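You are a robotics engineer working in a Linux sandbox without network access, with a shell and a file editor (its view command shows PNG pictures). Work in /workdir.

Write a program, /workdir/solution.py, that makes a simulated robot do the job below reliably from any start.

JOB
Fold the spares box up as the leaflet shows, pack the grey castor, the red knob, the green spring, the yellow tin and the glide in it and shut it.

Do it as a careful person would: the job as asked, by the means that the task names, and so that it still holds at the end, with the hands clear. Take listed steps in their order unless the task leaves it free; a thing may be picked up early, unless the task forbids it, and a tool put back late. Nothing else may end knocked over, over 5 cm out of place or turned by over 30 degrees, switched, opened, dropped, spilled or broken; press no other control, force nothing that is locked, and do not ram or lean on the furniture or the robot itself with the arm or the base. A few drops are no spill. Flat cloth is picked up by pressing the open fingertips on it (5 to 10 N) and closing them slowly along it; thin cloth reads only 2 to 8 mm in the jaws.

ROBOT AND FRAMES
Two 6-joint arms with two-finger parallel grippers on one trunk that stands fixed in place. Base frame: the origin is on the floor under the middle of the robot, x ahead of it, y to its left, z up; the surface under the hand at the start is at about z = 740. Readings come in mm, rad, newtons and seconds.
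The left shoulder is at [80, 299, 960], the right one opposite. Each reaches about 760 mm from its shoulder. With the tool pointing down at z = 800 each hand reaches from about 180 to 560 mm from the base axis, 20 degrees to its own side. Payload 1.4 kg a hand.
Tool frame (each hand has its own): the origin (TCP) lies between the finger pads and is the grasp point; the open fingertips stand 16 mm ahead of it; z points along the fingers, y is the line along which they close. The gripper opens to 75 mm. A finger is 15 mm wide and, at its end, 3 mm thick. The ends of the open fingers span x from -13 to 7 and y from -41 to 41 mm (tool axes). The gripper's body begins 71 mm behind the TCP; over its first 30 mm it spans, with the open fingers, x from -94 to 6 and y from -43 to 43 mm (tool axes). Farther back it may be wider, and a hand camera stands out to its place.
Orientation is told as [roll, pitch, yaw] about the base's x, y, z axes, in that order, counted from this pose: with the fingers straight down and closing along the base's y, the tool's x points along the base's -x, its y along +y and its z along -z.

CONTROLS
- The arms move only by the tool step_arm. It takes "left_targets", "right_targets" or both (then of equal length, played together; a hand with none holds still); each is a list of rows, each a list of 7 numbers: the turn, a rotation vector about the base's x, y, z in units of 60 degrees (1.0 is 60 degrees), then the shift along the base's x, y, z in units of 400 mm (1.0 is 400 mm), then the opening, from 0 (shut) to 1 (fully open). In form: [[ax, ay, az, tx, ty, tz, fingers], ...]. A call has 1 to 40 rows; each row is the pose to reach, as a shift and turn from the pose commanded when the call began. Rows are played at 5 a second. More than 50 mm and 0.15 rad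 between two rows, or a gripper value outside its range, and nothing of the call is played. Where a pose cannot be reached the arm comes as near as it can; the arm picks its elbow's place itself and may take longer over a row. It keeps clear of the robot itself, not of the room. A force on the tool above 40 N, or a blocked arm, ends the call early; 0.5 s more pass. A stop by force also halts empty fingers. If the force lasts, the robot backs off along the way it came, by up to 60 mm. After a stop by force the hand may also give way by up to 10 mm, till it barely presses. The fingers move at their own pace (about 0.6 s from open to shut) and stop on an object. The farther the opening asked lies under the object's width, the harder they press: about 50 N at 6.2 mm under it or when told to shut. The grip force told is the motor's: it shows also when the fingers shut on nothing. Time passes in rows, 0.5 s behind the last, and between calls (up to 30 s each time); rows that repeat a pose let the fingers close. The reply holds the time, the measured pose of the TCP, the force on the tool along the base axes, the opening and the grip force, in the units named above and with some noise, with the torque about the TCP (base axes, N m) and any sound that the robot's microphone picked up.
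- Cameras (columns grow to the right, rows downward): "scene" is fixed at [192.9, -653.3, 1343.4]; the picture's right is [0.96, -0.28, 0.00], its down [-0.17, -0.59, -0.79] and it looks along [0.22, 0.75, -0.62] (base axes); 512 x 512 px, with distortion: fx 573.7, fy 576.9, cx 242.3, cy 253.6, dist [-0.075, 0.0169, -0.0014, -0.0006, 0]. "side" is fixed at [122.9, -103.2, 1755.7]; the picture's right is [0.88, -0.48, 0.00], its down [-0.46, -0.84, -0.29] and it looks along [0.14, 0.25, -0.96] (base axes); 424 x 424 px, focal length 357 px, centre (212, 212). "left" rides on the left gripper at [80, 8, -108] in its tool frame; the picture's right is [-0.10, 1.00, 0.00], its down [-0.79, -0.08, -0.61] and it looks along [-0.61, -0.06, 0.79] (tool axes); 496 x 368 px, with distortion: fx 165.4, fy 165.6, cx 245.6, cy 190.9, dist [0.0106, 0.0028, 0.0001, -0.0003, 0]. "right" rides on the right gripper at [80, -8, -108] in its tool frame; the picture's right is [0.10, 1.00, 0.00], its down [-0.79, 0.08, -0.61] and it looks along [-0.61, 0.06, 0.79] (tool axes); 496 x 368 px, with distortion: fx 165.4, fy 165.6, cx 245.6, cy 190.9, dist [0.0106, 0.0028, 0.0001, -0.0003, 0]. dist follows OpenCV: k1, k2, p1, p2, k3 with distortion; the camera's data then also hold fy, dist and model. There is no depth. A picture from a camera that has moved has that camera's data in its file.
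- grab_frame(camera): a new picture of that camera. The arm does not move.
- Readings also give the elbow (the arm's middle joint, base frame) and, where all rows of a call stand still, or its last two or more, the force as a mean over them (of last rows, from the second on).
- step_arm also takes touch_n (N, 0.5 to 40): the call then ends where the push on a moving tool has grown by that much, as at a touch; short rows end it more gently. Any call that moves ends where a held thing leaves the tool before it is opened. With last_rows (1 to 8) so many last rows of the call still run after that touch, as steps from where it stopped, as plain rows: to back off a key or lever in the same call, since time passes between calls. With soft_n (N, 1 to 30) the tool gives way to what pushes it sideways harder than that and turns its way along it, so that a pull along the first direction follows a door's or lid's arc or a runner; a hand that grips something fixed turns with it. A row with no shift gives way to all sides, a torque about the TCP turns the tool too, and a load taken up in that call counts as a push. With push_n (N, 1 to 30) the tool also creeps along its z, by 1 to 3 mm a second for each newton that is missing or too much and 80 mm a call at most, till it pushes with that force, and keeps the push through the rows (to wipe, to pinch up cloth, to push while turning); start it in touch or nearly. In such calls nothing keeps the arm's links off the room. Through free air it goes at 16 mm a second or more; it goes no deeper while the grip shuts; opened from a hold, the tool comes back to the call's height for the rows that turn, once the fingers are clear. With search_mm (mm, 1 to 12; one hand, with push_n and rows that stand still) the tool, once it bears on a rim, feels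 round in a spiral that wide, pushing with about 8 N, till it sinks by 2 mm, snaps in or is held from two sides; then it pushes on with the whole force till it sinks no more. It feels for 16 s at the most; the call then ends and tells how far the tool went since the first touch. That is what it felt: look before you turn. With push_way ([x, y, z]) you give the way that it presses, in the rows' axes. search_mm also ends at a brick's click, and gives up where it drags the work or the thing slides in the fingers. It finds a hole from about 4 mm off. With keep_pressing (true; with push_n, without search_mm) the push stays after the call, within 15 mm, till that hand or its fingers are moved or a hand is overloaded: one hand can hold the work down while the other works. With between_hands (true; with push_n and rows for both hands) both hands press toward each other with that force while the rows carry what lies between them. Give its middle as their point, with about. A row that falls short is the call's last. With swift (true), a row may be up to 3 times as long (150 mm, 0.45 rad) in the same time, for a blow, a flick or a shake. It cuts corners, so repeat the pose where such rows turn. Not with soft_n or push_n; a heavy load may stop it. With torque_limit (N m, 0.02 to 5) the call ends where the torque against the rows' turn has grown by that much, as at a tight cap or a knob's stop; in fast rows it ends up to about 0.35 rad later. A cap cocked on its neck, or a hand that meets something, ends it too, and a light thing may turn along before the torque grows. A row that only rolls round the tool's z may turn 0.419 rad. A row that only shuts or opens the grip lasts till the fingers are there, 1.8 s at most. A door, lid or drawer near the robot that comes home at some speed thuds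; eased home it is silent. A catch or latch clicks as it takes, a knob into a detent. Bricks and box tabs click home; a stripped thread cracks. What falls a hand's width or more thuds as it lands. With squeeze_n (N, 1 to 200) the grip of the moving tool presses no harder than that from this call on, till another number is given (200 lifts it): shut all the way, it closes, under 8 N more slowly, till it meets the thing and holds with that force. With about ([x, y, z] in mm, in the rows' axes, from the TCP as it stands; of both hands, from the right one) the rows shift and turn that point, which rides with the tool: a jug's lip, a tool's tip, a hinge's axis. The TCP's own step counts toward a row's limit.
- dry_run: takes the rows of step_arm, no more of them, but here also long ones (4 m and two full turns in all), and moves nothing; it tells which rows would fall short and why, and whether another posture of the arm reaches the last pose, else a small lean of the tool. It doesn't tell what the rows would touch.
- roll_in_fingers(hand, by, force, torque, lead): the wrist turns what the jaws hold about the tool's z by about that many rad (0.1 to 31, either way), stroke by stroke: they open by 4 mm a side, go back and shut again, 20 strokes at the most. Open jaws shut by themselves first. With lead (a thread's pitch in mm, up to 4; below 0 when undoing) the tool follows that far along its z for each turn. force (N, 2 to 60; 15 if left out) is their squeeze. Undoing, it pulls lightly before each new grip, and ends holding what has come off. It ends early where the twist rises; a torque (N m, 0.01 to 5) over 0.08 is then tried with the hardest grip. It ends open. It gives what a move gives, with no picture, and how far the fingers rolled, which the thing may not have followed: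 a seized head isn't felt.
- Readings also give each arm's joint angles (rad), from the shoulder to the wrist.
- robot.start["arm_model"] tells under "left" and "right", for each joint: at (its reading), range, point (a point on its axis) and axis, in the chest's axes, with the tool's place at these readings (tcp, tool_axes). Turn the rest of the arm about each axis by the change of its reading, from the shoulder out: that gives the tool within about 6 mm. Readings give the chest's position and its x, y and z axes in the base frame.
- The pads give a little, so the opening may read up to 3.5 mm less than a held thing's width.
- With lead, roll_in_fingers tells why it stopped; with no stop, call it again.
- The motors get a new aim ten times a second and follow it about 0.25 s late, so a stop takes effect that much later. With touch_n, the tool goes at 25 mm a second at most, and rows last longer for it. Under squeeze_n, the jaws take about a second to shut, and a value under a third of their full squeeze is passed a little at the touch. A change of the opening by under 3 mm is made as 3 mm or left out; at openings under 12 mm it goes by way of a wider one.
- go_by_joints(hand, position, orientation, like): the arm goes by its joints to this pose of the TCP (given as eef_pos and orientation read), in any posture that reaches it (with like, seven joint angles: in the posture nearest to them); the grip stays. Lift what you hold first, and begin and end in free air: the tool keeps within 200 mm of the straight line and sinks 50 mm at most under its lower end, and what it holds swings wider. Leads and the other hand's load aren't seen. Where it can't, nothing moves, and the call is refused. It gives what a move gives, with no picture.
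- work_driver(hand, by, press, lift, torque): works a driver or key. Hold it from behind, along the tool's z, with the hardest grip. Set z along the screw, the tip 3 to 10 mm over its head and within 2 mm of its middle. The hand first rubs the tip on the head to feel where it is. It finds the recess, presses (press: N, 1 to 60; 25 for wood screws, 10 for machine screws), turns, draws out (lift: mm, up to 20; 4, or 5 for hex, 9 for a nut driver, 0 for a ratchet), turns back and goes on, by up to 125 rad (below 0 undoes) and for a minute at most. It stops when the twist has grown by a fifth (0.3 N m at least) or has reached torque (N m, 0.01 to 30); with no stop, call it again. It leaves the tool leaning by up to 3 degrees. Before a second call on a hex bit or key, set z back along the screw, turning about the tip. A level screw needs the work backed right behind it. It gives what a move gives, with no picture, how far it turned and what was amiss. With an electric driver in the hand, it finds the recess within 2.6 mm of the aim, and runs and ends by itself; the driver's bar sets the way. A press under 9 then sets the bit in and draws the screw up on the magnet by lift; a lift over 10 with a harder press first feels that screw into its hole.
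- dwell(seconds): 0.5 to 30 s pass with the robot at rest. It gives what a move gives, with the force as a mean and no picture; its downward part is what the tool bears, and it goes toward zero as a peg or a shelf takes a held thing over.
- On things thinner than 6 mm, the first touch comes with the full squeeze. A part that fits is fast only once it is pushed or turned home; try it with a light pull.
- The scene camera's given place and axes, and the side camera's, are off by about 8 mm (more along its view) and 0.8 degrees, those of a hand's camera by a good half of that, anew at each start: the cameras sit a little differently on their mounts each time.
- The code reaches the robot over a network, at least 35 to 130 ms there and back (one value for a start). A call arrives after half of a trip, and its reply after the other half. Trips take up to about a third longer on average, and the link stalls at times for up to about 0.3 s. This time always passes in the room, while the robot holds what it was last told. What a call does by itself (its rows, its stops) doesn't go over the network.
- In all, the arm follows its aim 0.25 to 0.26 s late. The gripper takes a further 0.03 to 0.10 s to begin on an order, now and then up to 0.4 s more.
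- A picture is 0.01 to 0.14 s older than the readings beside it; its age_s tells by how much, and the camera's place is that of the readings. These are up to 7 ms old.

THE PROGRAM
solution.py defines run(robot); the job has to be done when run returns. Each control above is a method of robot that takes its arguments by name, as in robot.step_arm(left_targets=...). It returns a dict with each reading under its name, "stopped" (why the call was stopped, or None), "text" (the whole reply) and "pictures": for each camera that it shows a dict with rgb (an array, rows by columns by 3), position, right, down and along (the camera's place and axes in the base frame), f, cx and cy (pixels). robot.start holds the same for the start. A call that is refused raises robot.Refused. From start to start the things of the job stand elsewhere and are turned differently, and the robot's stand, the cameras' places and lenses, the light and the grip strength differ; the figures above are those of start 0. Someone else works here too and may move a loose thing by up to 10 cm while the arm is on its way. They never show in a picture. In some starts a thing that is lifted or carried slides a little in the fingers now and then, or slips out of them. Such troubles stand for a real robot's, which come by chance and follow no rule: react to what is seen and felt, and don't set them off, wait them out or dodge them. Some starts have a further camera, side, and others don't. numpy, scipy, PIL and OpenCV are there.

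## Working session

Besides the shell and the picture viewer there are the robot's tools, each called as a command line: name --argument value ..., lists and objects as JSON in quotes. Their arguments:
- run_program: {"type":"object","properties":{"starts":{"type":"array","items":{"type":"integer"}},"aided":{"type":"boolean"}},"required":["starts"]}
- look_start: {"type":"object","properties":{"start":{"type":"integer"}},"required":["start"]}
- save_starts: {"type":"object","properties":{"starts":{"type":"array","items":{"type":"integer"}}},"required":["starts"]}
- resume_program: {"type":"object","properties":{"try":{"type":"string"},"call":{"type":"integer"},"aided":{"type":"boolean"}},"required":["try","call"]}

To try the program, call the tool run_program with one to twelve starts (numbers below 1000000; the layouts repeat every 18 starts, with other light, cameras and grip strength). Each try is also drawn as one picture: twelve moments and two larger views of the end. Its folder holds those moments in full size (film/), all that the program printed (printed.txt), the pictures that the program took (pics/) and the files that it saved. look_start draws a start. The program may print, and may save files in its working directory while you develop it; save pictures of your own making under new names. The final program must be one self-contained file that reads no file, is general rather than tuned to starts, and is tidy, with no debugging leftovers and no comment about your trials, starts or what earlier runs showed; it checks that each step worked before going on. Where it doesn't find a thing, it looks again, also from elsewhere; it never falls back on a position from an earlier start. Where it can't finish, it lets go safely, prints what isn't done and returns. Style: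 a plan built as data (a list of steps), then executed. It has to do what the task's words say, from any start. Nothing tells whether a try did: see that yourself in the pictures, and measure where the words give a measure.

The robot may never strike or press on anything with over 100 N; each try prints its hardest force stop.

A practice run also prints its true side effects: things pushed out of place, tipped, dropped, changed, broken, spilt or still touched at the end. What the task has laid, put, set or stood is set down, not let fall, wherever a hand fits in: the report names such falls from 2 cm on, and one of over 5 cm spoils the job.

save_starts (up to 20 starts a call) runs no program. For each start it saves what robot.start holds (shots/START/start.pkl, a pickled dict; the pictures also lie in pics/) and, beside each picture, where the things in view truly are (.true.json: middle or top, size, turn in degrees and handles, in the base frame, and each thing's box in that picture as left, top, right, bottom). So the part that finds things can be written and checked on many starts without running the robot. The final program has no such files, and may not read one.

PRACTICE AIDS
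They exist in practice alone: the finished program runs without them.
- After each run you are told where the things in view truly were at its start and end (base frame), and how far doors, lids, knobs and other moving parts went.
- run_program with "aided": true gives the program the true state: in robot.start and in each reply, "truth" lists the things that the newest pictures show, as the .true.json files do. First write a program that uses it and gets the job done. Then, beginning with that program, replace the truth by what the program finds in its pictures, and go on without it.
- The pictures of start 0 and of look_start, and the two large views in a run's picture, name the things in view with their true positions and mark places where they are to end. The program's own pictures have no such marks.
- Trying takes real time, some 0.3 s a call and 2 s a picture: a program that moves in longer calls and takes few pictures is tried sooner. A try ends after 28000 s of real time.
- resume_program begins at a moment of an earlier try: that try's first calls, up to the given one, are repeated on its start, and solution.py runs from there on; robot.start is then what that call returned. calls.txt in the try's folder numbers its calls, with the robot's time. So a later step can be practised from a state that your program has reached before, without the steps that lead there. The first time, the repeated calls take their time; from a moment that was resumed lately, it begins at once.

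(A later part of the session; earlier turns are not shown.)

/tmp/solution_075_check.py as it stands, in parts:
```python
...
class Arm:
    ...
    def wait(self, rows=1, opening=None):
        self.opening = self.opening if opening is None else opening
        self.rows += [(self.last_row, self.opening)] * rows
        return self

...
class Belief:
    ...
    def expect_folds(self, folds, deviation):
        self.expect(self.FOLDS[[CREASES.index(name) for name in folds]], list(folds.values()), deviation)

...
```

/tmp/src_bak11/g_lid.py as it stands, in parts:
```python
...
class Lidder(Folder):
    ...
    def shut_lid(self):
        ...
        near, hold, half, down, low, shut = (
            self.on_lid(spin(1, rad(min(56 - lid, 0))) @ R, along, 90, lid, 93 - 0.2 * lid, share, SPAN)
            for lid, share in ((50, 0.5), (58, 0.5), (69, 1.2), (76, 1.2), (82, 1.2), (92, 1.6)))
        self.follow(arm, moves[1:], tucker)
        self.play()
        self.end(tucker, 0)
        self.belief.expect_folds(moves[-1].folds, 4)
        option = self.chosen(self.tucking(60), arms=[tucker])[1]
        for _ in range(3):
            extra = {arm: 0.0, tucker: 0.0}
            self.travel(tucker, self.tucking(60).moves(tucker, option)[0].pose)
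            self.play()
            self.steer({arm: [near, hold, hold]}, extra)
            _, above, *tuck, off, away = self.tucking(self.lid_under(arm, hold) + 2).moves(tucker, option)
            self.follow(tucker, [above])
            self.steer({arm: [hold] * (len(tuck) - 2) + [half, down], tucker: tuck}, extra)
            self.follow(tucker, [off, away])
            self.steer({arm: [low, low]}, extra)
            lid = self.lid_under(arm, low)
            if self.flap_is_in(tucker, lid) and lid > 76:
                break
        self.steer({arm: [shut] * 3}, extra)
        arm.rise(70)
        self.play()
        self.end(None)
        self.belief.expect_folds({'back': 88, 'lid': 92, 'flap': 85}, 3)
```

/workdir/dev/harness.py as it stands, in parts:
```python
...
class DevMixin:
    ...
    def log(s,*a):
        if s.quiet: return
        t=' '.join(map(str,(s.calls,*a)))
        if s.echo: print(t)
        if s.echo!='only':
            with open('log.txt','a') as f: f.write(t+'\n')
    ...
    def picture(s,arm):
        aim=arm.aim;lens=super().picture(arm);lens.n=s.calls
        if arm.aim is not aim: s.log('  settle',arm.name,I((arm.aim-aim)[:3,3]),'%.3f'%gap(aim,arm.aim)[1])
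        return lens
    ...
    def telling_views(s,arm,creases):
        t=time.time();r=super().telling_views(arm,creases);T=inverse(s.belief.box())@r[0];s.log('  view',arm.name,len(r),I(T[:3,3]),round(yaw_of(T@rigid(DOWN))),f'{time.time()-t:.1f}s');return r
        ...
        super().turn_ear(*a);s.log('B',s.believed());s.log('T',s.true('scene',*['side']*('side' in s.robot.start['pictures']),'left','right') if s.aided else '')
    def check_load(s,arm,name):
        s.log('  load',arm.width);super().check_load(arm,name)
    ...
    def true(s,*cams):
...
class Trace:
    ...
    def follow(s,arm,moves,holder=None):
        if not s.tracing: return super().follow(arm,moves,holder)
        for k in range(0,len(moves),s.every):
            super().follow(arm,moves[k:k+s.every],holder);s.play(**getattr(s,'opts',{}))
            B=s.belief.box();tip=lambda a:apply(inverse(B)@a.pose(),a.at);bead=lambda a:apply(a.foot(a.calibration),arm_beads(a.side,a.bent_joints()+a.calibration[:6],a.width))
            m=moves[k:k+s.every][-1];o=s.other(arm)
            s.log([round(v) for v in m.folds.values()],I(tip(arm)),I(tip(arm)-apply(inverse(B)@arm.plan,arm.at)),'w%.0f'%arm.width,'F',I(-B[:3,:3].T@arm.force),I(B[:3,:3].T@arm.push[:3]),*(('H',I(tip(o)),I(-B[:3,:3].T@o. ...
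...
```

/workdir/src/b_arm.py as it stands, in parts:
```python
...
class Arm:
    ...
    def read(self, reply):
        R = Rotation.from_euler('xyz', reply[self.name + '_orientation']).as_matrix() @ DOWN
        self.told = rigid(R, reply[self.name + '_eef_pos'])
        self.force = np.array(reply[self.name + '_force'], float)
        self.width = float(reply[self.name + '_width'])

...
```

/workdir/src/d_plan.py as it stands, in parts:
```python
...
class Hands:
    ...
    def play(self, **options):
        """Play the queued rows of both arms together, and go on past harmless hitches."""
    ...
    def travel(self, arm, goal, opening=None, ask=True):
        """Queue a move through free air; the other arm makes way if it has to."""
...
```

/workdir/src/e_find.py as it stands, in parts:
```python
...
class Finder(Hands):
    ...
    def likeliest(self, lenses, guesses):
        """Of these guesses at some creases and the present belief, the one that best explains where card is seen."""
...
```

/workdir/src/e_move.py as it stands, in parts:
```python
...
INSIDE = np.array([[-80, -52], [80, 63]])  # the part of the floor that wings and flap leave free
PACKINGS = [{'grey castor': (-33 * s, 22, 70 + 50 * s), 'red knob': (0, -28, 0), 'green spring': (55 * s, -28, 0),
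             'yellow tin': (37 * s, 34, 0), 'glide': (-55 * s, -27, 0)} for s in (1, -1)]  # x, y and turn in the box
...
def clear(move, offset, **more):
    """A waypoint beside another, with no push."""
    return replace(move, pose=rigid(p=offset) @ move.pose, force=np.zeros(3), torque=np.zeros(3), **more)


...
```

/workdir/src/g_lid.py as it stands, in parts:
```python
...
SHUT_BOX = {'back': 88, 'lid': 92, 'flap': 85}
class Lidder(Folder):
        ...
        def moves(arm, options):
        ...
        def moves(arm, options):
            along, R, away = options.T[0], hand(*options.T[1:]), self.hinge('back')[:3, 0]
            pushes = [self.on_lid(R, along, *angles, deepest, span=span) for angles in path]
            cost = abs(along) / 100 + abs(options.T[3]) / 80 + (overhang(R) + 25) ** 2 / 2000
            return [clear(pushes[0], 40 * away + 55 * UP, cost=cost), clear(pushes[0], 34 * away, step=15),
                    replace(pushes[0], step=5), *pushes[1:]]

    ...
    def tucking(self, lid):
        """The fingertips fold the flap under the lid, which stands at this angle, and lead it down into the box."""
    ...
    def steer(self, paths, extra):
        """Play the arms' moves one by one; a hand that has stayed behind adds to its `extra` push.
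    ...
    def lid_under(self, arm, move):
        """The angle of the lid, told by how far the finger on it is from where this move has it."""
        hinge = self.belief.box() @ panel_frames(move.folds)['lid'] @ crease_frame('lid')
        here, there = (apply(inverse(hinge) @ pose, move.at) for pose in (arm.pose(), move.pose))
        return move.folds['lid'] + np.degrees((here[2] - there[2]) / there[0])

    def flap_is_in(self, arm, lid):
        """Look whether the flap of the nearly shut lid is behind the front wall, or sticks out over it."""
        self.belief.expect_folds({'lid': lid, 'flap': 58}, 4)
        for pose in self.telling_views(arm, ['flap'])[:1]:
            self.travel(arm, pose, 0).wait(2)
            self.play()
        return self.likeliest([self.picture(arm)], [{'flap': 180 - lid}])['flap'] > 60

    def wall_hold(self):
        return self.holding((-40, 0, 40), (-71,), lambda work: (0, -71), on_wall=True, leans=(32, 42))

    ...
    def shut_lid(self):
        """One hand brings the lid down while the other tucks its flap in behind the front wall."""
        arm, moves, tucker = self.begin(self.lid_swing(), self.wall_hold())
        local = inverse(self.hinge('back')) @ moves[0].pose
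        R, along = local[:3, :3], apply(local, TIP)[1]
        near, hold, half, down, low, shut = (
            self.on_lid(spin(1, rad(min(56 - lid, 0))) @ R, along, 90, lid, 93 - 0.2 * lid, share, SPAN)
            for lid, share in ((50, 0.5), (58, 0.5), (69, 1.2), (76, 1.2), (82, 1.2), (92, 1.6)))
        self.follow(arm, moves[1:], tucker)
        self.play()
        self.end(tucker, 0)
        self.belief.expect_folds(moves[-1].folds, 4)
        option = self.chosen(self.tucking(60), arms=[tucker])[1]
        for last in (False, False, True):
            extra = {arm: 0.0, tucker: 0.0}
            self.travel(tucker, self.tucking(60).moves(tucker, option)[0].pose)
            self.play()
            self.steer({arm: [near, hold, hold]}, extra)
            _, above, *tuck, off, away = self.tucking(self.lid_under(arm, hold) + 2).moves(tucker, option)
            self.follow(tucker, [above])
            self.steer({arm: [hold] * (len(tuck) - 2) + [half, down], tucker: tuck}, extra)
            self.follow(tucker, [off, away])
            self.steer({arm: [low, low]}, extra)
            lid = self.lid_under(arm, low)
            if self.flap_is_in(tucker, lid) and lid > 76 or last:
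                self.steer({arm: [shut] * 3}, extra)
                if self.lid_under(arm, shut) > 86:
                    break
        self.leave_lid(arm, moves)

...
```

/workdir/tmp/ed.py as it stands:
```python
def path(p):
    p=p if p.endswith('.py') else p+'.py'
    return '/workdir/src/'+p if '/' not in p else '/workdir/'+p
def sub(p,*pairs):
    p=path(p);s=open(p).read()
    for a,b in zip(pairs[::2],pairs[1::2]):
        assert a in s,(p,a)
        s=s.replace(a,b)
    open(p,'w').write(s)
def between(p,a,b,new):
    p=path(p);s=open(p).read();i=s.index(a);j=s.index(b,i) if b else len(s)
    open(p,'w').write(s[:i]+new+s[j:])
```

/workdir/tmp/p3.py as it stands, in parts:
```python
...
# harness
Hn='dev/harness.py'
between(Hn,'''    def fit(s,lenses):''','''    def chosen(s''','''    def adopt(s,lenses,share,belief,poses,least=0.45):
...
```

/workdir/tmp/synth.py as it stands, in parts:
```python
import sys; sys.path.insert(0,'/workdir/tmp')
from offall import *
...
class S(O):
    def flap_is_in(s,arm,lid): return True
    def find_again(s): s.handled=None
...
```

```bash
cd /workdir; cut -c1-190 runs/079_start132/log.txt | grep -v "^[0-9]* steer" | sed 's/front=90 //;s/inner=[0-9]* //;s/Lbe=[0-9]* //;s/Rbe=[0-9]* //;s/top=[0-9]*//' 
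```

```text
701 ===== 13 shut the lid t=1438 real=0
701 room 1 404,-14,7:0.7 0s
701 choose swinging_lid 0.74 left [  0. -90. -42.   0.] [  0. -71. -90.   0.  32.] 0.1s
703   fit True [703] 0.94 d [0. 0. 0.]
704 hold [ -5 -73  59] plan [  0 -71  61] w0.0 [  0   0 -11] F [  4   2 -12] 
707   fit True [707] 0.54 d [-0.3 -5.  -0.2]
709 choose tucking 2.34 right [ 0.  0.  0. 42.] None 0.0s
712 #steer [50] [ -1  29 100] plan [ 0 31 95] w72.2 [ 0 -2 -2] F [ 4 -3 -5] 401 -14 7.0 back=90 Lwing=89 lid=51 flap=58 Rwing=91 
714 #steer [58] [-1 26 93] plan [ 0 24 89] w72.2 [ 0 -2 -3] F [ 3 -4 -4] 401 -15 7.0 back=90 Lwing=89 lid=56 flap=58 Rwing=91 
716 #steer [58] [-1 25 91] plan [ 0 24 89] w72.2 [ 0 -2 -4] F [ 2 -4 -4] 401 -15 7.0 back=90 Lwing=89 lid=59 flap=58 Rwing=91 
718 #steer [58] [-1 25 90] plan [ 0 24 89] w72.2 [ 0 -3 -4] F [ 0 -3 -4] 401 -15 7.0 back=90 lid=59 flap=58 
720 #steer [58] [-1 24 89] plan [ 0 24 89] w72.2 [ 0 -5 -4] F [-1 -4 -4] 401 -16 7.0 back=90 lid=60 flap=74 
722 #steer [58] [-1 24 88] plan [ 0 24 89] w72.2 [ 0 -6 -4] F [ 1 -4 -4] 401 -16 7.0 back=90 lid=60 flap=99 
724 #steer [58] [-1 24 88] plan [ 0 24 89] w72.2 [ 0 -7 -4] F [ 2 -6 -5] 401 -16 7.0 back=90 lid=60 flap=119 
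726 #steer [58] [-1 24 88] plan [ 0 24 89] w72.2 [ 0 -7 -4] F [ 2 -6 -3] 401 -16 7.0 back=90 lid=60 flap=119 
728 #steer [58] [-1 24 88] plan [ 0 24 89] w72.2 [ 0 -7 -4] F [ 3 -7 -3] 401 -16 7.0 back=90 lid=60 flap=120 
730 #steer [69] [-4 10 75] plan [ 0 17 79] w71.8 [  0 -10  -9] F [ 2 -5 -4] 399 -23 6.0 back=90 Lfe=90 lid=75 flap=135 
732 #steer [76] [-4  8 67] plan [ 0 13 72] w71.8 [ 0 -9 -9] F [ 6 -8 -7] 399 -23 6.0 back=90 Lfe=90 lid=81 flap=128 
734 #steer [82] [-4  8 67] plan [ 0 10 66] w72.2 [ 0 -2 -9] F [  2  -4 -10] 399 -23 6.0 back=90 lid=81 flap=128 
736 #steer [82] [-4  8 67] plan [ 0 10 66] w72.2 [ 0 -2 -9] F [  2  -5 -10] 399 -23 6.0 back=90 lid=81 flap=128 
736   view right 70 [-80 -80 206] 135 0.3s
740 #steer [92] [-4  7 66] plan [ 0  7 54] w72.2 [  0   0 -12] F [  3  -6 -18] 399 -23 6.0 back=90 Lwing=89 Lside=90 lid=81 flap=129 Rwing=91
742 #steer [92] [-4  7 66] plan [ 0  7 54] w72.2 [  0   0 -14] F [  1  -5 -19] 399 -23 6.0 back=90 Lwing=89 Lside=90 lid=82 flap=130 Rwing=91
744 #steer [92] [-4  6 66] plan [ 0  7 54] w72.2 [  0   0 -16] F [  1  -3 -22] 399 -23 6.0 back=90 Lwing=89 Lside=90 lid=82 flap=131 Rwing=91
745 !! stopped in row 1 (left hand): the force on the tool passed its limit at 40 N (the readings ('left', array([0, 1, 2]), [0.57, 0.81, 0.0, 1.4, 0.85, 1.39, 0.73])
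745 TROUBLE a move was cut short: stopped in row 1 (left hand): the force on the t ['close_up:148', 'shut_lid:170', 'play:79']
752   view right 105 [-160   80  136] 45 0.5s
754   settle right [-3  2 -1] 0.010
755   view left 166 [-160   80  136] 45 0.7s
757   settle left [-1  3 -8] 0.039
757   fit False [754, 757] 0.26 d [0. 0. 0.]
760   settle left [0 0 0] 0.002
761   settle right [ 1 -1  0] 0.002
764   settle left [-1  0  0] 0.003
765   settle right [0 0 0] 0.003
768   settle left [0 0 0] 0.003
769   settle right [0 0 0] 0.002
769   fit True [760, 761, 764, 765, 768, 769] 0.56 d [ 24.5 -26.4   6.9]
769 B 428 -45 13.6 Lfe=91 Lside=91 Lwing=89 Rfe=87 Rside=91 Rwing=93 back=50 flap=55 front=88 lid=54 
770 T 425 -46 14.0 Lfe=90 Lwing=89 Lside=90 lid=52 flap=88 Rwing=90 
770 room 1 428,-45,14:0.8 0s
770 choose swinging_lid 0.75 left [  0. -90. -42.   0.] [  0. -71. -90.   0.  32.] 0.1s
772   fit True [772] 0.92 d [-0.   0.3  0. ]
773 hold [ -5 -73  59] plan [  0 -71  61] w0.0 [  0   0 -11] F [  2   2 -11] 
776   fit True [776] 0.60 d [ 1.2 -4.1 -0.1]
778 choose tucking 2.44 right [ 0.  0.  0. 42.] None 0.0s
781 #steer [50] [ 1 34 93] plan [ 0 31 95] w71.8 [0 0 0] F [ 1 -1  2] 425 -47 13.0 back=83 Lwing=88 lid=63 flap=88 Rwing=89 
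783 #steer [58] [ 1 28 91] plan [ 0 24 89] w71.8 [0 0 0] F [ 3 -4 -1] 426 -48 13.0 back=85 Lwing=88 lid=64 flap=88 Rwing=89 
785 #steer [58] [ 1 27 88] plan [ 0 24 89] w71.8 [ 0 -1 -1] F [ 3 -3 -1] 426 -48 13.0 back=86 Lwing=88 lid=66 flap=88 Rwing=89 
787 #steer [58] [ 1 26 88] plan [ 0 24 89] w71.8 [ 0 -1 -1] F [ 1 -2 -1] 426 -48 13.0 back=86 lid=66 flap=88 
789 #steer [58] [-1 21 89] plan [ 0 24 89] w71.8 [ 0 -3 -1] F [ 1 -2 -1] 425 -55 14.0 back=85 lid=66 flap=91 
791 #steer [58] [-1 21 89] plan [ 0 24 89] w71.8 [ 0 -5 -1] F [ 1 -3 -2] 426 -55 14.0 back=84 lid=66 flap=117 
793 #steer [58] [-1 21 89] plan [ 0 24 89] w72.2 [ 0 -6 -1] F [ 2 -5 -1] 426 -55 14.0 back=84 lid=66 flap=134 
795 #steer [58] [-1 21 89] plan [ 0 24 89] w72.2 [ 0 -6 -1] F [ 2 -5 -1] 426 -55 14.0 back=84 lid=66 flap=134 
797 #steer [58] [-1 21 89] plan [ 0 24 89] w72.2 [ 0 -6 -1] F [ 2 -5 -2] 426 -55 14.0 back=84 lid=66 flap=134 
799 #steer [69] [-2 11 82] plan [ 0 17 79] w71.8 [ 0 -7 -4] F [ 3 -6 -2] 425 -57 13.0 back=87 lid=71 flap=137 
801 #steer [76] [-2  6 75] plan [ 0 13 72] w71.8 [ 0 -7 -5] F [ 2 -7 -4] 425 -57 13.0 back=89 Lfe=90 lid=76 flap=133 Rfe=90 
803 #steer [82] [-3  9 55] plan [ 0 10 66] w71.8 [ 0 -1 -6] F [ 2 -3 -3] 423 -54 13.0 back=88 lid=95 flap=93 
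805 #steer [82] [-3 10 55] plan [ 0 10 66] w71.8 [ 0 -1 -6] F [ 2 -2 -3] 423 -54 13.0 back=88 Lwing=88 lid=95 
805   view right 61 [-160    0  206] 90 0.3s
809 #steer [92] [-4  7 54] plan [ 0  7 54] w71.8 [  0   0 -10] F [ -1   1 -11] 423 -54 13.0 back=90 Lwing=88 Lside=90 lid=92 Rwing=89 Rside=90
811 #steer [92] [-4  7 54] plan [ 0  7 54] w71.8 [  0   0 -10] F [  0  -1 -11] 423 -54 13.0 back=90 Lwing=88 Lside=90 lid=92 Rwing=89 Rside=90
813 #steer [92] [-4  7 54] plan [ 0  7 54] w71.8 [  0   0 -10] F [  0  -2 -10] 423 -54 13.0 back=90 Lwing=88 Lside=90 lid=92 Rwing=89 Rside=90
817 *sprung [  0   6 123] plan [  0   7 124] w71.8 [0 0 0] F [0 0 0] 423 -54 13.0 back=81 Lwing=88 lid=58 flap=88 Rwing=89 
819   view right 85 [-160    0  206] -45 0.4s
823   view left 125 [-160  240  206] 45 0.5s
825   fit True [822, 825] 0.82 d [-1.8 -5.6 -0.6]
825 B 427 -55 12.9 Lfe=91 Lside=91 Lwing=90 Rfe=87 Rside=90 Rwing=92 back=49 flap=55 lid=58 
826 T 423 -54 13.0 back=52 Lfe=90 Lwing=88 Lside=90 lid=56 flap=88 Rwing=89
826 FAILED
834 END t=1655 real=402 cpu=22 423 -54 13.0 Lfe=90 Lwing=88 Lside=90 lid=56 flap=88 Rfe=90 
```

View /workdir/runs/079_start132/film.png

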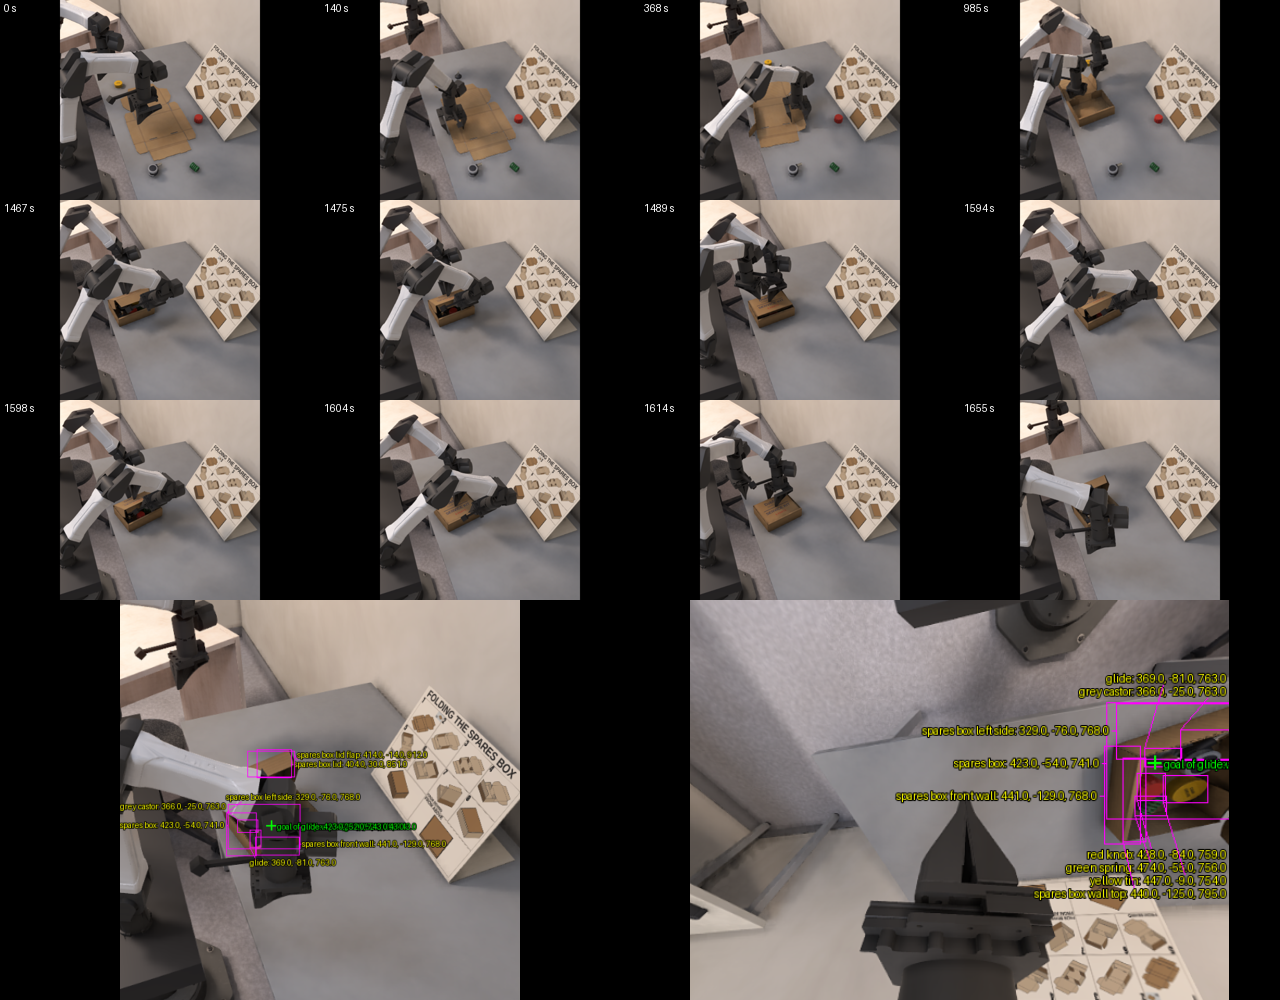

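```bash
cd /workdir; python3 - <<'EOF'
import glob,re
for f in sorted(glob.glob('runs/0[67]*/log.txt')):
    L=open(f).read().split('\n');out=None
    for l in L:
        m=re.search(r'choose tucking ([\d.]+) (\w+) (\[.*?\])',l)
        if m:
            if out and out[2]: print(*out[:2],*out[2])
            out=[f[5:17],m[2][0]+re.sub(r'[. ]+',' ',m[3]),[]]
        m=re.search(r'#steer \[(\d+)\].* lid=(\d+) flap=(\d+)',l)
        if m and out and int(m[3])>100 and int(m[1])<92:
            s=f'{m[2]}/{m[3]}'
            if not out[2] or out[2][-1]!=s: out[2].append(s)
    if out and out[2]: print(*out[:2],*out[2])
EOF
grep -n "def rest_after" -B3 -A16 src/*.py | cut -c1-150; grep -n "'flap'" src/a_base.py src/c_sight.py src/b_arm.py
```

```text
067_start38/ r[ 0 0 0 27 ] 60/101
068_start55/ r[ 0 0 0 32 ] 70/108 79/114 83/115
068_start64/ r[ 0 0 0 32 ] 70/113 79/117 86/115
072_start72/ r[ 0 0 0 32 ] 62/101 63/116 75/124 82/117
072_start74/ r[ 0 0 0 42 ] 61/103 61/119 61/120 74/134 82/127
072_start76/ r[ 0 0 0 42 ] 61/119 74/133 79/128
072_start77/ r[ 0 0 0 42 ] 49/108 50/126 49/141 49/142 59/136 67/136 70/118 70/132 72/136 79/129
072_start78/ r[ 0 0 0 32 ] 58/105 58/120 72/127 79/120
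072_start79/ r[ 0 0 0 42 ] 60/103 60/120 73/134 80/127
072_start80/ r[ 0 0 0 32 ] 60/117 74/124 81/118
072_start83/ r[ 0 0 0 42 ] 62/116 62/117 75/134 81/127
072_start84/ r[ 0 0 0 42 ] 60/105 59/120 74/135 80/128
072_start85/ r[ 0 0 0 32 ] 60/103 60/119 60/120 74/125 80/119
072_start86/ l[ 0 180 0 32 ] 59/106 59/120 72/127 79/120
074_start100 r[ 0 0 0 32 ] 60/116 74/124 81/117
074_start102 r[ 0 0 0 32 ] 60/101 60/118 60/119 74/126 80/118
074_start104 l[ 0 180 0 32 ] 62/116 73/126 80/118
074_start105 r[ 0 0 0 32 ] 60/102 60/117 75/125 82/117
074_start106 r[ 0 0 0 32 ] 60/104 60/122 73/126 80/118
074_start107 r[ 0 0 0 32 ] 61/101 61/120 61/121 74/126 81/118
074_start91/ r[ 0 0 0 42 ] 60/115 73/134 80/128
074_start92/ r[ 0 0 0 32 ] 60/105 61/123 61/124 75/126 83/117
074_start93/ r[ 0 0 0 42 ] 61/104 61/122 74/132 80/128
074_start95/ r[ 0 0 0 32 ] 60/102 60/118 74/125 81/118
074_start96/ r[ 0 0 0 32 ] 59/106 59/122 72/127 79/119
074_start99/ r[ 0 0 0 32 ] 60/115 60/116 74/125 81/117
078_start127 r[ 0 0 0 32 ] 60/117 74/125 82/117
078_start129 r[ 0 0 0 42 ] 62/101 62/116 62/118 74/129 81/128
078_start131 r[ 0 0 0 32 ] 61/103 61/119 74/125 81/118
078_start132 r[ 0 0 0 42 ] 60/101 60/121 74/134 80/128 81/127
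078_start132 r[ 0 0 0 42 ] 77/102
078_start134 r[ 0 0 0 32 ] 60/118 73/126 80/119
078_start135 r[ 0 0 0 32 ] 61/103 61/116 75/124 82/117
078_start136 r[ 0 0 0 32 ] 61/114 74/125 81/118
078_start137 r[ 0 0 0 42 ] 66/114 67/116 80/121 87/119
078_start138 r[ 0 0 15 32 ] 62/106 65/120 79/121 85/114
078_start139 r[ 0 0 0 42 ] 62/116 78/122 83/123
078_start140 l[ 0 180 0 32 ] 60/102 60/118 60/119 73/127 81/120
078_start142 r[ 0 0 0 32 ] 59/101 60/119 73/127 81/119
079_start132 r[ 0 0 0 42 ] 60/119 60/120 75/135 81/128
079_start132 r[ 0 0 0 42 ] 66/117 66/134 71/137 76/133
src/a_base.py-198-    return rigid(np.c_[x, np.cross(UP, x), UP], x * PANELS[name].offset)
src/a_base.py-199-
src/a_base.py-200-
src/a_base.py:201:def rest_after(fold):
src/a_base.py-202-    """The angle that a crease springs back to."""
src/a_base.py-203-    return max(0.0, 0.59 * (fold - 15.5), fold - 69)
src/a_base.py-204-
src/a_base.py-205-
src/a_base.py-206-def crease_moment(name, angle, rest):
src/a_base.py-207-    """N mm to hold a crease, which now rests at `rest`, at this angle."""
src/a_base.py-208-    farthest = min(max(rest, 0) / 0.59 + 15.5, max(rest, 0) + 69)
src/a_base.py-209-    share = np.clip((angle - rest) / (farthest - rest), 0, 1)
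src/a_base.py-210-    ears = np.interp(angle, [130, 150], [0, 230]) if name.endswith('side') else 0  # their roots meet the walls
src/a_base.py-211-    share *= 0.5 if name in ('top', 'inner') else 1
src/a_base.py-212-    return PANELS[name].length * (1.5 + 0.0116 * max(angle, farthest)) * share + ears
src/a_base.py-213-
src/a_base.py-214-
src/a_base.py-215-def card_distance(points, name, frame):
src/a_base.py-216-    """Distance of points from a panel."""
src/a_base.py-217-    out = np.maximum(beyond(points, moved(PANELS[name].planes, frame)), 0)
src/a_base.py:162:              'flap': Panel('lid', (0, 1), 272.5, band(87.2, 273.4, 75.4, 317.2))}
```

```bash
cd /workdir; python3 - <<'EOF'
import glob,re
for f in sorted(glob.glob('runs/07*/log.txt')):
    out=[]
    for l in open(f):
        m=re.search(r'#steer \[(76|82|92)\] \[\s*(-?\d+)\s+(-?\d+)\s+(-?\d+)\].*? w[\d.]+ \[\s*(-?\d+)\s+(-?\d+)\s+(-?\d+)\].* lid=(\d+)( flap=(\d+))?',l)
        if m: out.append(f'{m[1]}:z{m[4]},f{m[7][1:]},{m[8]}/{m[10] or ""}')
    if out: print(f[5:17],*out[:7])
EOF
grep -h "red knob middle" -o /dev/null; grep -h "inbox red knob" runs/078*/log.txt | head -3; grep -h "\*set" -B8 runs/078_start132/log.txt | grep -E "plan_carry|\*set" | cut -c1-110
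```

```text
072_start72/ 76:z67,f8,82/117 82:z56,f8,94/86 82:z56,f8,94/86 76:z56,f8,94/86 82:z56,f8,95/85 82:z56,f8,95/85 76:z56,f8,94/86
072_start74/ 76:z67,f8,82/127 82:z55,f8,94/ 82:z55,f8,94/ 76:z57,f8,94/86 82:z55,f8,95/85 82:z55,f8,95/85 76:z57,f8,93/86
072_start76/ 76:z70,f8,79/128 82:z56,f9,94/86 82:z56,f9,94/86 76:z60,f8,94/86 82:z55,f8,95/85 82:z55,f8,95/85 76:z60,f8,93/86
072_start77/ 76:z87,f18,67/136 82:z82,f19,71/94 82:z82,f19,71/94 76:z70,f8,79/129 82:z56,f8,93/88 82:z56,f8,93/88 76:z58,f8,90/90
072_start78/ 76:z69,f8,79/120 82:z53,f8,95/ 82:z53,f8,95/ 76:z59,f8,94/86 82:z53,f8,95/85 82:z53,f8,95/85 76:z59,f8,94/86
072_start79/ 76:z68,f8,80/127 82:z55,f8,95/85 82:z55,f8,95/85 76:z59,f8,93/87 82:z54,f8,95/85 82:z54,f8,95/85 76:z59,f8,94/86
072_start80/ 76:z68,f9,81/118 82:z55,f9,95/ 82:z55,f9,95/ 76:z61,f8,94/86 82:z55,f8,95/85 82:z55,f8,95/85 76:z62,f8,94/86
072_start83/ 76:z68,f8,81/127 82:z56,f8,93/ 82:z56,f8,93/ 76:z57,f8,93/87 82:z56,f8,95/85 82:z56,f8,95/85 76:z56,f8,94/86
072_start84/ 76:z68,f8,80/128 82:z61,f8,87/93 82:z61,f8,87/93 76:z65,f8,85/94 82:z62,f8,86/93 82:z62,f8,87/93 76:z65,f8,86/93
072_start85/ 76:z69,f8,80/119 82:z55,f8,95/ 82:z55,f8,95/ 76:z60,f8,94/86 82:z55,f8,95/ 82:z55,f8,95/ 76:z61,f8,94/86
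072_start86/ 76:z70,f8,79/120 82:z55,f8,95/ 82:z55,f8,95/ 76:z59,f8,94/86 82:z55,f8,95/85 82:z55,f8,95/85 76:z57,f8,94/86
074_start100 76:z68,f8,81/117 82:z55,f9,95/ 82:z55,f9,95/ 76:z58,f8,94/86 82:z55,f8,95/85 82:z55,f8,95/85 76:z58,f8,94/86
074_start102 76:z68,f8,80/118 82:z55,f8,95/85 82:z55,f8,95/85 76:z60,f8,94/86 82:z55,f8,95/85 82:z55,f8,95/85 76:z60,f8,94/86
074_start104 76:z68,f8,80/118 82:z55,f8,95/ 82:z55,f8,95/ 76:z58,f8,94/86 82:z54,f8,95/85 82:z54,f8,95/85 76:z58,f8,94/86
074_start105 76:z67,f8,82/117 82:z54,f8,95/85 82:z54,f8,95/85 76:z58,f8,94/86 82:z54,f8,95/85 82:z54,f8,95/85 76:z57,f8,94/86
074_start106 76:z69,f8,80/118 82:z55,f8,95/85 82:z55,f8,95/85 76:z59,f8,94/86 82:z55,f8,95/85 82:z55,f8,95/85 76:z58,f8,94/86
074_start107 76:z68,f8,81/118 82:z55,f8,95/85 82:z55,f8,95/85 76:z59,f8,94/86 82:z55,f8,95/85 82:z55,f8,95/85 76:z60,f8,94/86
074_start91/ 76:z69,f8,80/128 82:z56,f9,94/86 82:z56,f9,94/86 76:z57,f8,93/87 82:z56,f8,95/85 82:z56,f8,95/85 76:z57,f8,94/86
074_start92/ 76:z67,f8,83/117 82:z55,f8,95/85 82:z55,f8,95/85 76:z58,f8,94/86 82:z55,f8,95/85 82:z55,f8,95/85 76:z59,f8,94/86
074_start93/ 76:z69,f8,80/128 82:z55,f8,93/87 82:z55,f8,93/87 76:z58,f8,93/87 82:z55,f8,95/85 82:z55,f8,95/85 76:z58,f8,94/86
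074_start95/ 76:z69,f8,81/118 82:z56,f8,95/85 82:z56,f8,95/85 76:z56,f8,94/86 82:z56,f8,95/85 82:z56,f8,95/85 76:z57,f8,94/86
074_start96/ 76:z70,f8,79/119 82:z54,f8,93/ 82:z54,f8,93/ 92:z53,f11,93/87 92:z54,f11,93/87 92:z54,f11,93/87
074_start99/ 76:z67,f9,81/117 82:z54,f9,95/85 82:z54,f9,95/ 76:z61,f8,94/86 82:z55,f8,95/85 82:z55,f8,95/85 76:z60,f8,94/86
078_start127 76:z68,f8,82/117 82:z55,f8,94/ 82:z55,f8,94/ 76:z57,f8,94/86 82:z56,f8,95/85 82:z55,f8,95/85 76:z57,f8,94/86
078_start129 76:z68,f8,81/128 82:z55,f8,95/85 82:z55,f8,95/85 76:z57,f8,94/86 82:z55,f8,95/85 82:z55,f8,95/85 76:z57,f8,94/86
078_start131 76:z69,f8,81/118 82:z55,f8,94/86 82:z55,f8,94/86 76:z57,f8,94/86 82:z55,f8,95/85 82:z55,f8,95/85 76:z57,f8,94/86
078_start132 76:z68,f9,80/128 82:z67,f9,81/127 82:z66,f9,81/127 92:z66,f12,81/128 92:z66,f14,81/129 92:z66,f16,82/130 76:z61,f8,77/102
078_start134 76:z69,f8,80/119 82:z55,f8,95/85 82:z55,f8,95/85 76:z61,f8,94/86 82:z55,f8,95/85 82:z55,f8,95/85 76:z61,f8,94/86
078_start135 76:z68,f8,82/117 82:z55,f8,95/85 82:z55,f8,95/85 76:z59,f8,94/86 82:z55,f8,95/85 82:z55,f8,95/85 76:z59,f8,94/86
078_start136 76:z69,f8,81/118 82:z55,f8,95/85 82:z55,f8,95/85 76:z57,f8,94/86 82:z55,f8,95/85 82:z55,f8,95/85 76:z58,f8,94/85
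078_start137 76:z65,f9,87/119 82:z56,f9,94/ 82:z56,f9,94/ 76:z58,f8,94/86 82:z56,f8,95/85 82:z56,f8,95/85 76:z59,f8,94/86
078_start138 76:z67,f9,85/114 82:z56,f9,94/ 82:z56,f9,94/ 92:z54,f12,94/ 92:z54,f12,95/ 92:z54,f12,95/
078_start139 76:z66,f9,83/123 82:z55,f9,95/ 82:z55,f9,95/ 76:z62,f8,94/86 82:z55,f8,95/ 82:z55,f8,95/ 76:z62,f8,94/86
078_start140 76:z69,f8,81/120 82:z55,f8,95/ 82:z55,f8,95/ 76:z57,f8,94/86 82:z55,f8,95/ 82:z55,f8,95/ 76:z57,f8,94/86
078_start142 76:z69,f8,81/119 82:z55,f9,95/ 82:z55,f9,95/ 76:z59,f8,94/86 82:z55,f8,95/85 82:z55,f8,95/85 76:z59,f8,94/86
079_start132 76:z67,f9,81/128 82:z67,f9,81/128 82:z67,f9,81/128 92:z66,f12,81/129 92:z66,f14,82/130 92:z66,f16,82/131 76:z75,f5,76/133
613   inbox red knob 1.79 [399 -85]/120 true [396 -84 759]/258 tilt 0
611   inbox red knob 2.01 [406 -49]/119 true [404 -49 759]/208 tilt 0
593   inbox red knob 2.01 [395 -85]/120 true [390 -81 759]/-87 tilt 0
143 *set [-16 556   3] plan [-16 555   3] w46.0 [ 0  0 -2] F [ 1  1 -3] 507 -162 -1.0 Lfe=-41 Lside=93
157 *set [ 48 478  23] plan [ 49 476  21] w9.8 [ 0  0 -2] F [ 3  0 -4] 507 -162 -1.0 Lfe=-41 Lside=93
603 *set [-37  19  10] plan [-33  22  12] w44.9 [ 0  0 -2] F [ 1  2 -3] 400 -14 7.0 back=40 front=90 inner=89 
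617 *set [  3 -32  13] plan [  5 -31  12] w41.3 [ 0  0 -2] F [ 1  0 -4] 400 -14 7.0 back=40 front=90 inner=89 
631 *set [ -51 -431    5] plan [ -47 -433    4] w27.3 [ 0  0 -2] F [ 2  0 -5] 400 -14 7.0 back=40 front=90 inn
646 *set [ 51 -15   6] plan [ 55 -13   7] w27.3 [ 0  0 -2] F [ 2  1 -3] 400 -14 7.0 back=40 front=90 inner=89 
661 *set [35 37  4] plan [37 34  6] w46.0 [ 0  0 -2] F [ 0  1 -3] 400 -14 7.0 back=40 front=90 inner=89 Lbe=88
675 *set [-57 -26  26] plan [-55 -29  24] w9.8 [ 0  0 -2] F [-3  1 -6] 401 -14 7.0 back=40 front=90 inner=89 L
```

```bash
cd /workdir/tmp; cat > /tmp/e2.py <<'EOF'
import sys; sys.path.insert(0,'/workdir/tmp')
from ed import *
between('g_lid',"    def flap_is_in","    def wall_hold",'''    def stays_shut(self, arm):
        """Look whether the lid has stayed down without the finger on it, as it does only with its flap tucked in."""
        self.belief.expect_folds({'back': 88, 'lid': 54, 'flap': 60}, 4)
        for pose in self.telling_views(arm, ['lid'])[:1]:
            self.travel(arm, pose, 0).wait(2)
            self.play()
        return self.likeliest([self.picture(arm)], [SHUT_BOX])['lid'] > 76

''')
between('g_lid',"        for last in (False, False, True):",None,'''        for _ in range(3):
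            extra = {arm: 0.0, tucker: 0.0}
            self.travel(tucker, self.tucking(60).moves(tucker, option)[0].pose)
            self.play()
            self.steer({arm: [near, hold, hold]}, extra)
            _, above, *tuck, off, away = self.tucking(self.lid_under(arm, hold) + 2).moves(tucker, option)
            self.follow(tucker, [above])
            self.steer({arm: [hold] * (len(tuck) - 2) + [half, down], tucker: tuck}, extra)
            self.follow(tucker, [off, away])
            self.steer({arm: [low, low]}, extra)
            if self.lid_under(arm, low) < 85:  # easing the lid frees a flap that has caught on a spare
                self.steer({arm: [down, down]}, {arm: 0.0})
                self.steer({arm: [low, low]}, extra)
            if self.lid_under(arm, low) > 85:
                self.steer({arm: [shut, shut]}, extra)
            self.follow(arm, [low, down, half, hold, near])
            self.play()
            if self.stays_shut(tucker):
                way_out, folds = [clear(near, 45 * UP)], SHUT_BOX
                break
        else:
            way_out, folds = [clear(move, 0 * UP) for move in moves[::-1]], {'back': 45, 'lid': 35}
        self.follow(arm, way_out)
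        self.play()
        self.end(None)
        self.belief.expect_folds(folds, 3)
''')
sub('e_move',"'red knob': (0, -28, 0)","'red knob': (0, -21, 0)")
sub('tmp/synth.py',"def flap_is_in(s,arm,lid): return True","def stays_shut(s,arm): return True")
sub('dev/harness.py',"    def check_load(s,arm,name):","""    def stays_shut(s,arm):
        mask=sys.modules['e_find'].card_mask;ev=sys.modules['e_find'].card_evidence;E=[];S=[]
        def e(*a): E.append(ev(*a));return E[-1]
        def m(*a): r=mask(*a);S.append(round(float((r*E[-1]).sum())));return r
        sys.modules['e_find'].card_mask,sys.modules['e_find'].card_evidence=m,e
        try: r=super().stays_shut(arm)
        finally: sys.modules['e_find'].card_mask,sys.modules['e_find'].card_evidence=mask,ev
        s.log('stays_shut',r,S,s.true('scene'));return r
    def check_load(s,arm,name):""")
EOF
python3 /tmp/e2.py; grep -n "flap_is_in" *.py ../src/*.py | cut -c1-100; sed -n '/def shut_lid/,$p' ../src/g_lid.py | head -14
```

```text
e1.py:29:between('g_lid','    def steer(','    def flap_is_in(','''    def steer(self, paths, extra)
final.py:2304:    def flap_is_in(self, arm, lid):
final.py:2344:            if self.flap_is_in(tucker, lid) and lid > 76:
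    def shut_lid(self):
        """One hand brings the lid down while the other tucks its flap in behind the front wall."""
        arm, moves, tucker = self.begin(self.lid_swing(), self.wall_hold())
        local = inverse(self.hinge('back')) @ moves[0].pose
        R, along = local[:3, :3], apply(local, TIP)[1]
        near, hold, half, down, low, shut = (
            self.on_lid(spin(1, rad(min(56 - lid, 0))) @ R, along, 90, lid, 93 - 0.2 * lid, share, SPAN)
            for lid, share in ((50, 0.5), (58, 0.5), (69, 1.2), (76, 1.2), (82, 1.2), (92, 1.6)))
        self.follow(arm, moves[1:], tucker)
        self.play()
        self.end(tucker, 0)
        self.belief.expect_folds(moves[-1].folds, 4)
        option = self.chosen(self.tucking(60), arms=[tucker])[1]
        for _ in range(3):
```

resume_program --try "078_start132" --call 701 --aided true

```text
start 132: the program ran to its end; ended at 1559 s after 79 calls; force stops 0; side effects: none; picture: runs/080_start132/film.png
truly, at the start (base frame, mm): spares box middle [499.0, -163.0, 741.0], turned -2.0 degrees; grey castor middle [400.0, -400.0, 760.0], turned -85.0 degrees; spares box inside top [499.0, -161.0, 743.0], turned -2.0 degrees; red knob middle [696.0, -206.0, 756.0], turned 164.0 degrees; green spring middle [550.0, -446.0, 753.0], turned -159.0 degrees; yellow tin middle [391.0, 208.0, 751.0], turned -20.0 degrees; glide middle [525.0, 245.0, 760.0], turned -133.0 degrees; spares box left front ear middle [373.0, -261.0, 741.0], turned to -0.0 degrees (shut 90.0, open 0.0); spares box left side middle [376.0, -159.0, 741.0], turned to 0.0 degrees (shut 90.0, open 0.0); grey castor wheels middle [377.0, -402.0, 760.0], turned to -0.0 degrees (shut 0.0, open 360.0); spares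 box front wall middle [496.0, -266.0, 741.0], turned to -0.0 degrees (shut 90.0, open 0.0); spares box wall top middle [495.0, -296.0, 741.0], turned to -0.0 degrees (shut 90.0, open 0.0); spares box inner wall middle [494.0, -325.0, 741.0], turned to -0.0 degrees (shut 90.0, open 0.0); spares box left lid wing middle [393.0, 45.0, 741.0], turned to 0.0 degrees (shut 90.0, open 0.0); spares box left back ear middle [379.0, -56.0, 741.0], turned to 0.0 degrees (shut 90.0, open 0.0); spares box back wall middle [502.0, -59.0, 741.0], turned to -0.0 degrees (shut 90.0, open 0.0)
truly, at the end (base frame, mm): spares box middle [398.0, -23.0, 741.0], turned 6.0 degrees; grey castor middle [347.0, 11.0, 763.0], turned 33.0 degrees; spares box inside top [398.0, -21.0, 743.0], turned 6.0 degrees; red knob middle [400.0, -58.0, 759.0], turned 141.0 degrees; green spring middle [450.0, -31.0, 756.0], turned 62.0 degrees; yellow tin middle [428.0, 17.0, 754.0], turned 32.0 degrees; glide middle [343.0, -51.0, 763.0], turned 160.0 degrees; spares box wall top middle [407.0, -96.0, 795.0], turned to 89.8 degrees (shut 90.0, open 0.0); spares box front wall middle [407.0, -99.0, 768.0], turned to 89.5 degrees (shut 90.0, open 0.0); spares box inner wall middle [406.0, -92.0, 768.0], turned to 89.4 degrees (shut 90.0, open 0.0); spares box lid flap middle [406.0, -88.0, 766.0], turned to 84.9 degrees (shut 90.0, open 0.0); spares box left back ear middle [323.0, 42.0, 768.0], turned to 89.5 degrees (shut 90.0, open 0.0); spares box back wall middle [390.0, 54.0, 768.0], turned to 87.8 degrees (shut 90.0, open 0.0); spares box left side middle [302.0, -34.0, 768.0], turned to 90.1 degrees (shut 90.0, open 0.0); spares box left lid wing middle [306.0, -29.0, 771.0], turned to 88.6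 degrees (shut 90.0, open 0.0); spares box right back ear middle [457.0, 58.0, 768.0], turned to 89.5 degrees (shut 90.0, open 0.0)
truly, parts that move: spares box left front ear turns from 90 (shut) to 0 (open) degrees: -0 at the start, -0 to 90 on the way, 89.6 at the end; spares box left side turns from 90 (shut) to 0 (open) degrees: 0 at the start, 0 to 90.2 on the way, 90.1 at the end; grey castor wheels turns from 0 (shut) to 360 (open) degrees: -0 at the start, -0.3 to -0 on the way, -0.3 at the end; spares box front wall turns from 90 (shut) to 0 (open) degrees: -0 at the start, -0 to 90.5 on the way, 89.5 at the end; spares box wall top turns from 90 (shut) to 0 (open) degrees: -0 at the start, -0 to 90 on the way, 89.8 at the end; spares box inner wall turns from 90 (shut) to 0 (open) degrees: -0 at the start, -0 to 89.5 on the way, 89.4 at the end; spares box left lid wing turns from 90 (shut) to 0 (open) degrees: 0 at the start, 0 to 88.8 on the way, 88.6 at the end; spares box left back ear turns from 90 (shut) to 0 (open) degrees: 0 at the start, 0 to 90.1 on the way, 89.5 at the end
```

```bash
cd /workdir; cut -c1-190 runs/080_start132/log.txt | grep -v "^[0-9]* steer" | sed 's/front=90 //;s/inner=[0-9]* //;s/Lbe=[0-9]* //;s/Rbe=[0-9]* //;s/top=[0-9]*//' | tail -n +14
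```

```text
724 #steer [58] [-1 23 90] plan [ 0 24 89] w72.2 [ 0 -7 -4] F [ 0 -6 -5] 401 -16 7.0 back=90 lid=59 flap=119 
726 #steer [58] [-1 23 90] plan [ 0 24 89] w72.2 [ 0 -7 -4] F [ 0 -6 -5] 401 -16 7.0 back=90 lid=59 flap=120 
728 #steer [58] [-1 23 90] plan [ 0 24 89] w72.2 [ 0 -7 -4] F [ 1 -6 -4] 401 -16 7.0 back=90 lid=59 flap=120 
730 #steer [69] [-3  9 76] plan [ 0 17 79] w72.2 [ 0 -9 -8] F [ 1 -5 -4] 399 -24 6.0 back=90 Lfe=90 lid=73 flap=134 
732 #steer [76] [-3  7 69] plan [ 0 13 72] w71.8 [ 0 -9 -9] F [ 4 -6 -6] 399 -24 6.0 back=90 Lfe=90 lid=80 flap=128 
734 #steer [82] [-3  6 67] plan [ 0 10 66] w72.2 [ 0 -1 -9] F [ 1 -4 -9] 399 -24 6.0 back=90 lid=81 flap=126 
736 #steer [82] [-3  6 67] plan [ 0 10 66] w72.2 [ 0 -1 -9] F [  1  -2 -10] 399 -24 6.0 back=90 lid=81 flap=126 
738 #steer [76] [-1  8 69] plan [ 0 13 72] w72.2 [ 0 -2 -8] F [-3  2 -6] 399 -24 6.0 back=90 lid=80 flap=110 
740 #steer [76] [-1 10 66] plan [ 0 13 72] w72.2 [ 0 -2 -8] F [-2  1 -4] 399 -24 6.0 back=87 lid=86 flap=92 
742 #steer [82] [-3 10 55] plan [ 0 10 66] w72.2 [ 0 -1 -9] F [ 2 -3 -6] 399 -24 6.0 back=88 lid=94 flap=85 
744 #steer [82] [-3 10 55] plan [ 0 10 66] w72.2 [ 0 -1 -9] F [ 0 -2 -6] 399 -24 6.0 back=88 lid=94 flap=85 
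746 #steer [92] [-4  8 54] plan [ 0  7 54] w72.2 [  0   0 -12] F [  2  -3 -13] 399 -24 6.0 back=90 lid=93 flap=87 
748 #steer [92] [-4  8 54] plan [ 0  7 54] w72.2 [  0   0 -12] F [  2  -3 -13] 399 -24 6.0 back=90 lid=93 flap=87 
749   view right 74 [   0 -160  136] 0 0.3s
752 stays_shut True [5968, 10924] 398 -23 6.0 back=88 Lwing=89 Lside=90 lid=95 Rwing=91 
754   view left 167 [-160    0  136] -90 0.7s
757   view right 107 [   0 -160  206] 0 0.5s
759   fit True [756, 759] 0.97 d [-2.4 -4.9 -0.5]
759 B 401 -23 6.3 Lfe=91 Lside=90 Lwing=89 Rfe=87 Rside=91 Rwing=92 back=88 flap=85 front=89 lid=92 
760 T 398 -23 6.0 Lwing=89 lid=95 flap=85 Rwing=91 Rside=90 
760 choose holding 0.02 right [  0. -45.  90.   0.   0.] None 0.0s
762   fit True [762] 0.96 d [ 0.2 -0.3 -0. ]
765 *pressed [ -5 -47  53] plan [  0 -45  56] w0.0 [  0   0 -19] F [ -2  -2 -22] 398 -23 6.0 Lwing=89 Lside=90 lid=95 flap=85 Rwing=91 
766   view right 115 [-80 -80 136] -45 0.6s
769   view left 164 [-160    0  136] -90 0.8s
771   fit True [768, 771] 0.97 d [0.8 0.9 0.1]
771 B 402 -23 6.5 Lfe=91 Lside=90 Lwing=89 Rfe=87 Rside=91 Rwing=92 back=87 flap=85 lid=92 
772 T 398 -23 6.0 Lwing=89 Lside=90 lid=95 flap=85 
780 END t=1559 real=203 cpu=8 398 -23 6.0 back=88 Lwing=89 Lside=90 flap=85 
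```

```bash
cd /workdir/tmp; export OMP_NUM_THREADS=1 OPENBLAS_NUM_THREADS=1; pkill -f synth.py; grep -c "cpu" /tmp/syn/a.txt; grep -E "TROUBLE|CRASH|FAILED|failed" /tmp/syn/a.txt | head; mkdir -p /tmp/syn2/a /tmp/syn2/b; (cd /tmp/syn2/a; timeout 400 python3 /workdir/tmp/synth.py 0:3 > ../a.txt 2>&1) & (cd /tmp/syn2/b; timeout 400 python3 /workdir/tmp/synth.py 3:6 > ../b.txt 2>&1); wait; cut -c1-200 /tmp/syn2/a.txt /tmp/syn2/b.txt | grep -E "####|cpu|TROUBLE|CRASH|FAIL|Error|route" | head -40; grep -E "^cpu [0-5] " /tmp/syn/a.txt
```

```text
80
##### 0 [ 385    2 -206] [686  12] [ 262 -427] [ 575 -176] [ 473 -288] [504 270] [419 385]
0 route right None 0.3s
0 END t=1160 real=76 cpu=75 0 0 None
cpu 0 76
##### 1 [412  49 -20] [644  59] [ 256 -250] [ 393 -262] [ 659 -241] [371 379] [271 463]
0 route left [(2, 267, 464, 881), (5, 325, 401, 844), (8, 327, 261, 984), (10, 327, 0, 984), (4, 345, -42, 853)] 2.6s
0 route right None 0.2s
0 END t=1105 real=82 cpu=156 0 0 None
cpu 1 82
##### 2 [ 317    9 -162] [ 623 -124] [ 248 -345] [ 397 -379] [ 430 -450] [349 398] [506 210]
0 route left None 0.3s
0 END t=1222 real=83 cpu=239 0 0 None
cpu 2 83
##### 3 [ 335 -116   17] [ 584 -157] [ 237 -359] [ 340 -409] [ 502 -434] [276 339] [383 319]
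0 route right None 0.3s
0 route left None 0.5s
0 route left None 0.4s
0 route right None 0.2s
0 END t=1162 real=84 cpu=83 0 0 None
cpu 3 84
##### 4 [429 -83  17] [626 -58] [ 287 -454] [ 503 -365] [ 531 -292] [538 388] [441 294]
0 route right None 0.3s
0 route left None 0.4s
0 route right None 0.3s
0 END t=1210 real=85 cpu=167 0 0 None
cpu 4 85
##### 5 [465  16   1] [692 -48] [ 384 -236] [ 489 -339] [ 635 -153] [621 377] [418 378]
0 route left None 0.2s
0 route right None 0.4s
0 route left None 0.5s
0 route left [(2, 410, 451, 879), (12, 225, 259, 846), (10, 226, 129, 916), (10, 285, -42, 884), (3, 345, -42, 853)] 2.6s
0 route right None 0.3s
0 END t=1151 real=82 cpu=249 0 0 None
cpu 5 82
cpu 0 74
cpu 1 136
cpu 2 128
cpu 3 105
cpu 4 103
cpu 5 99
```

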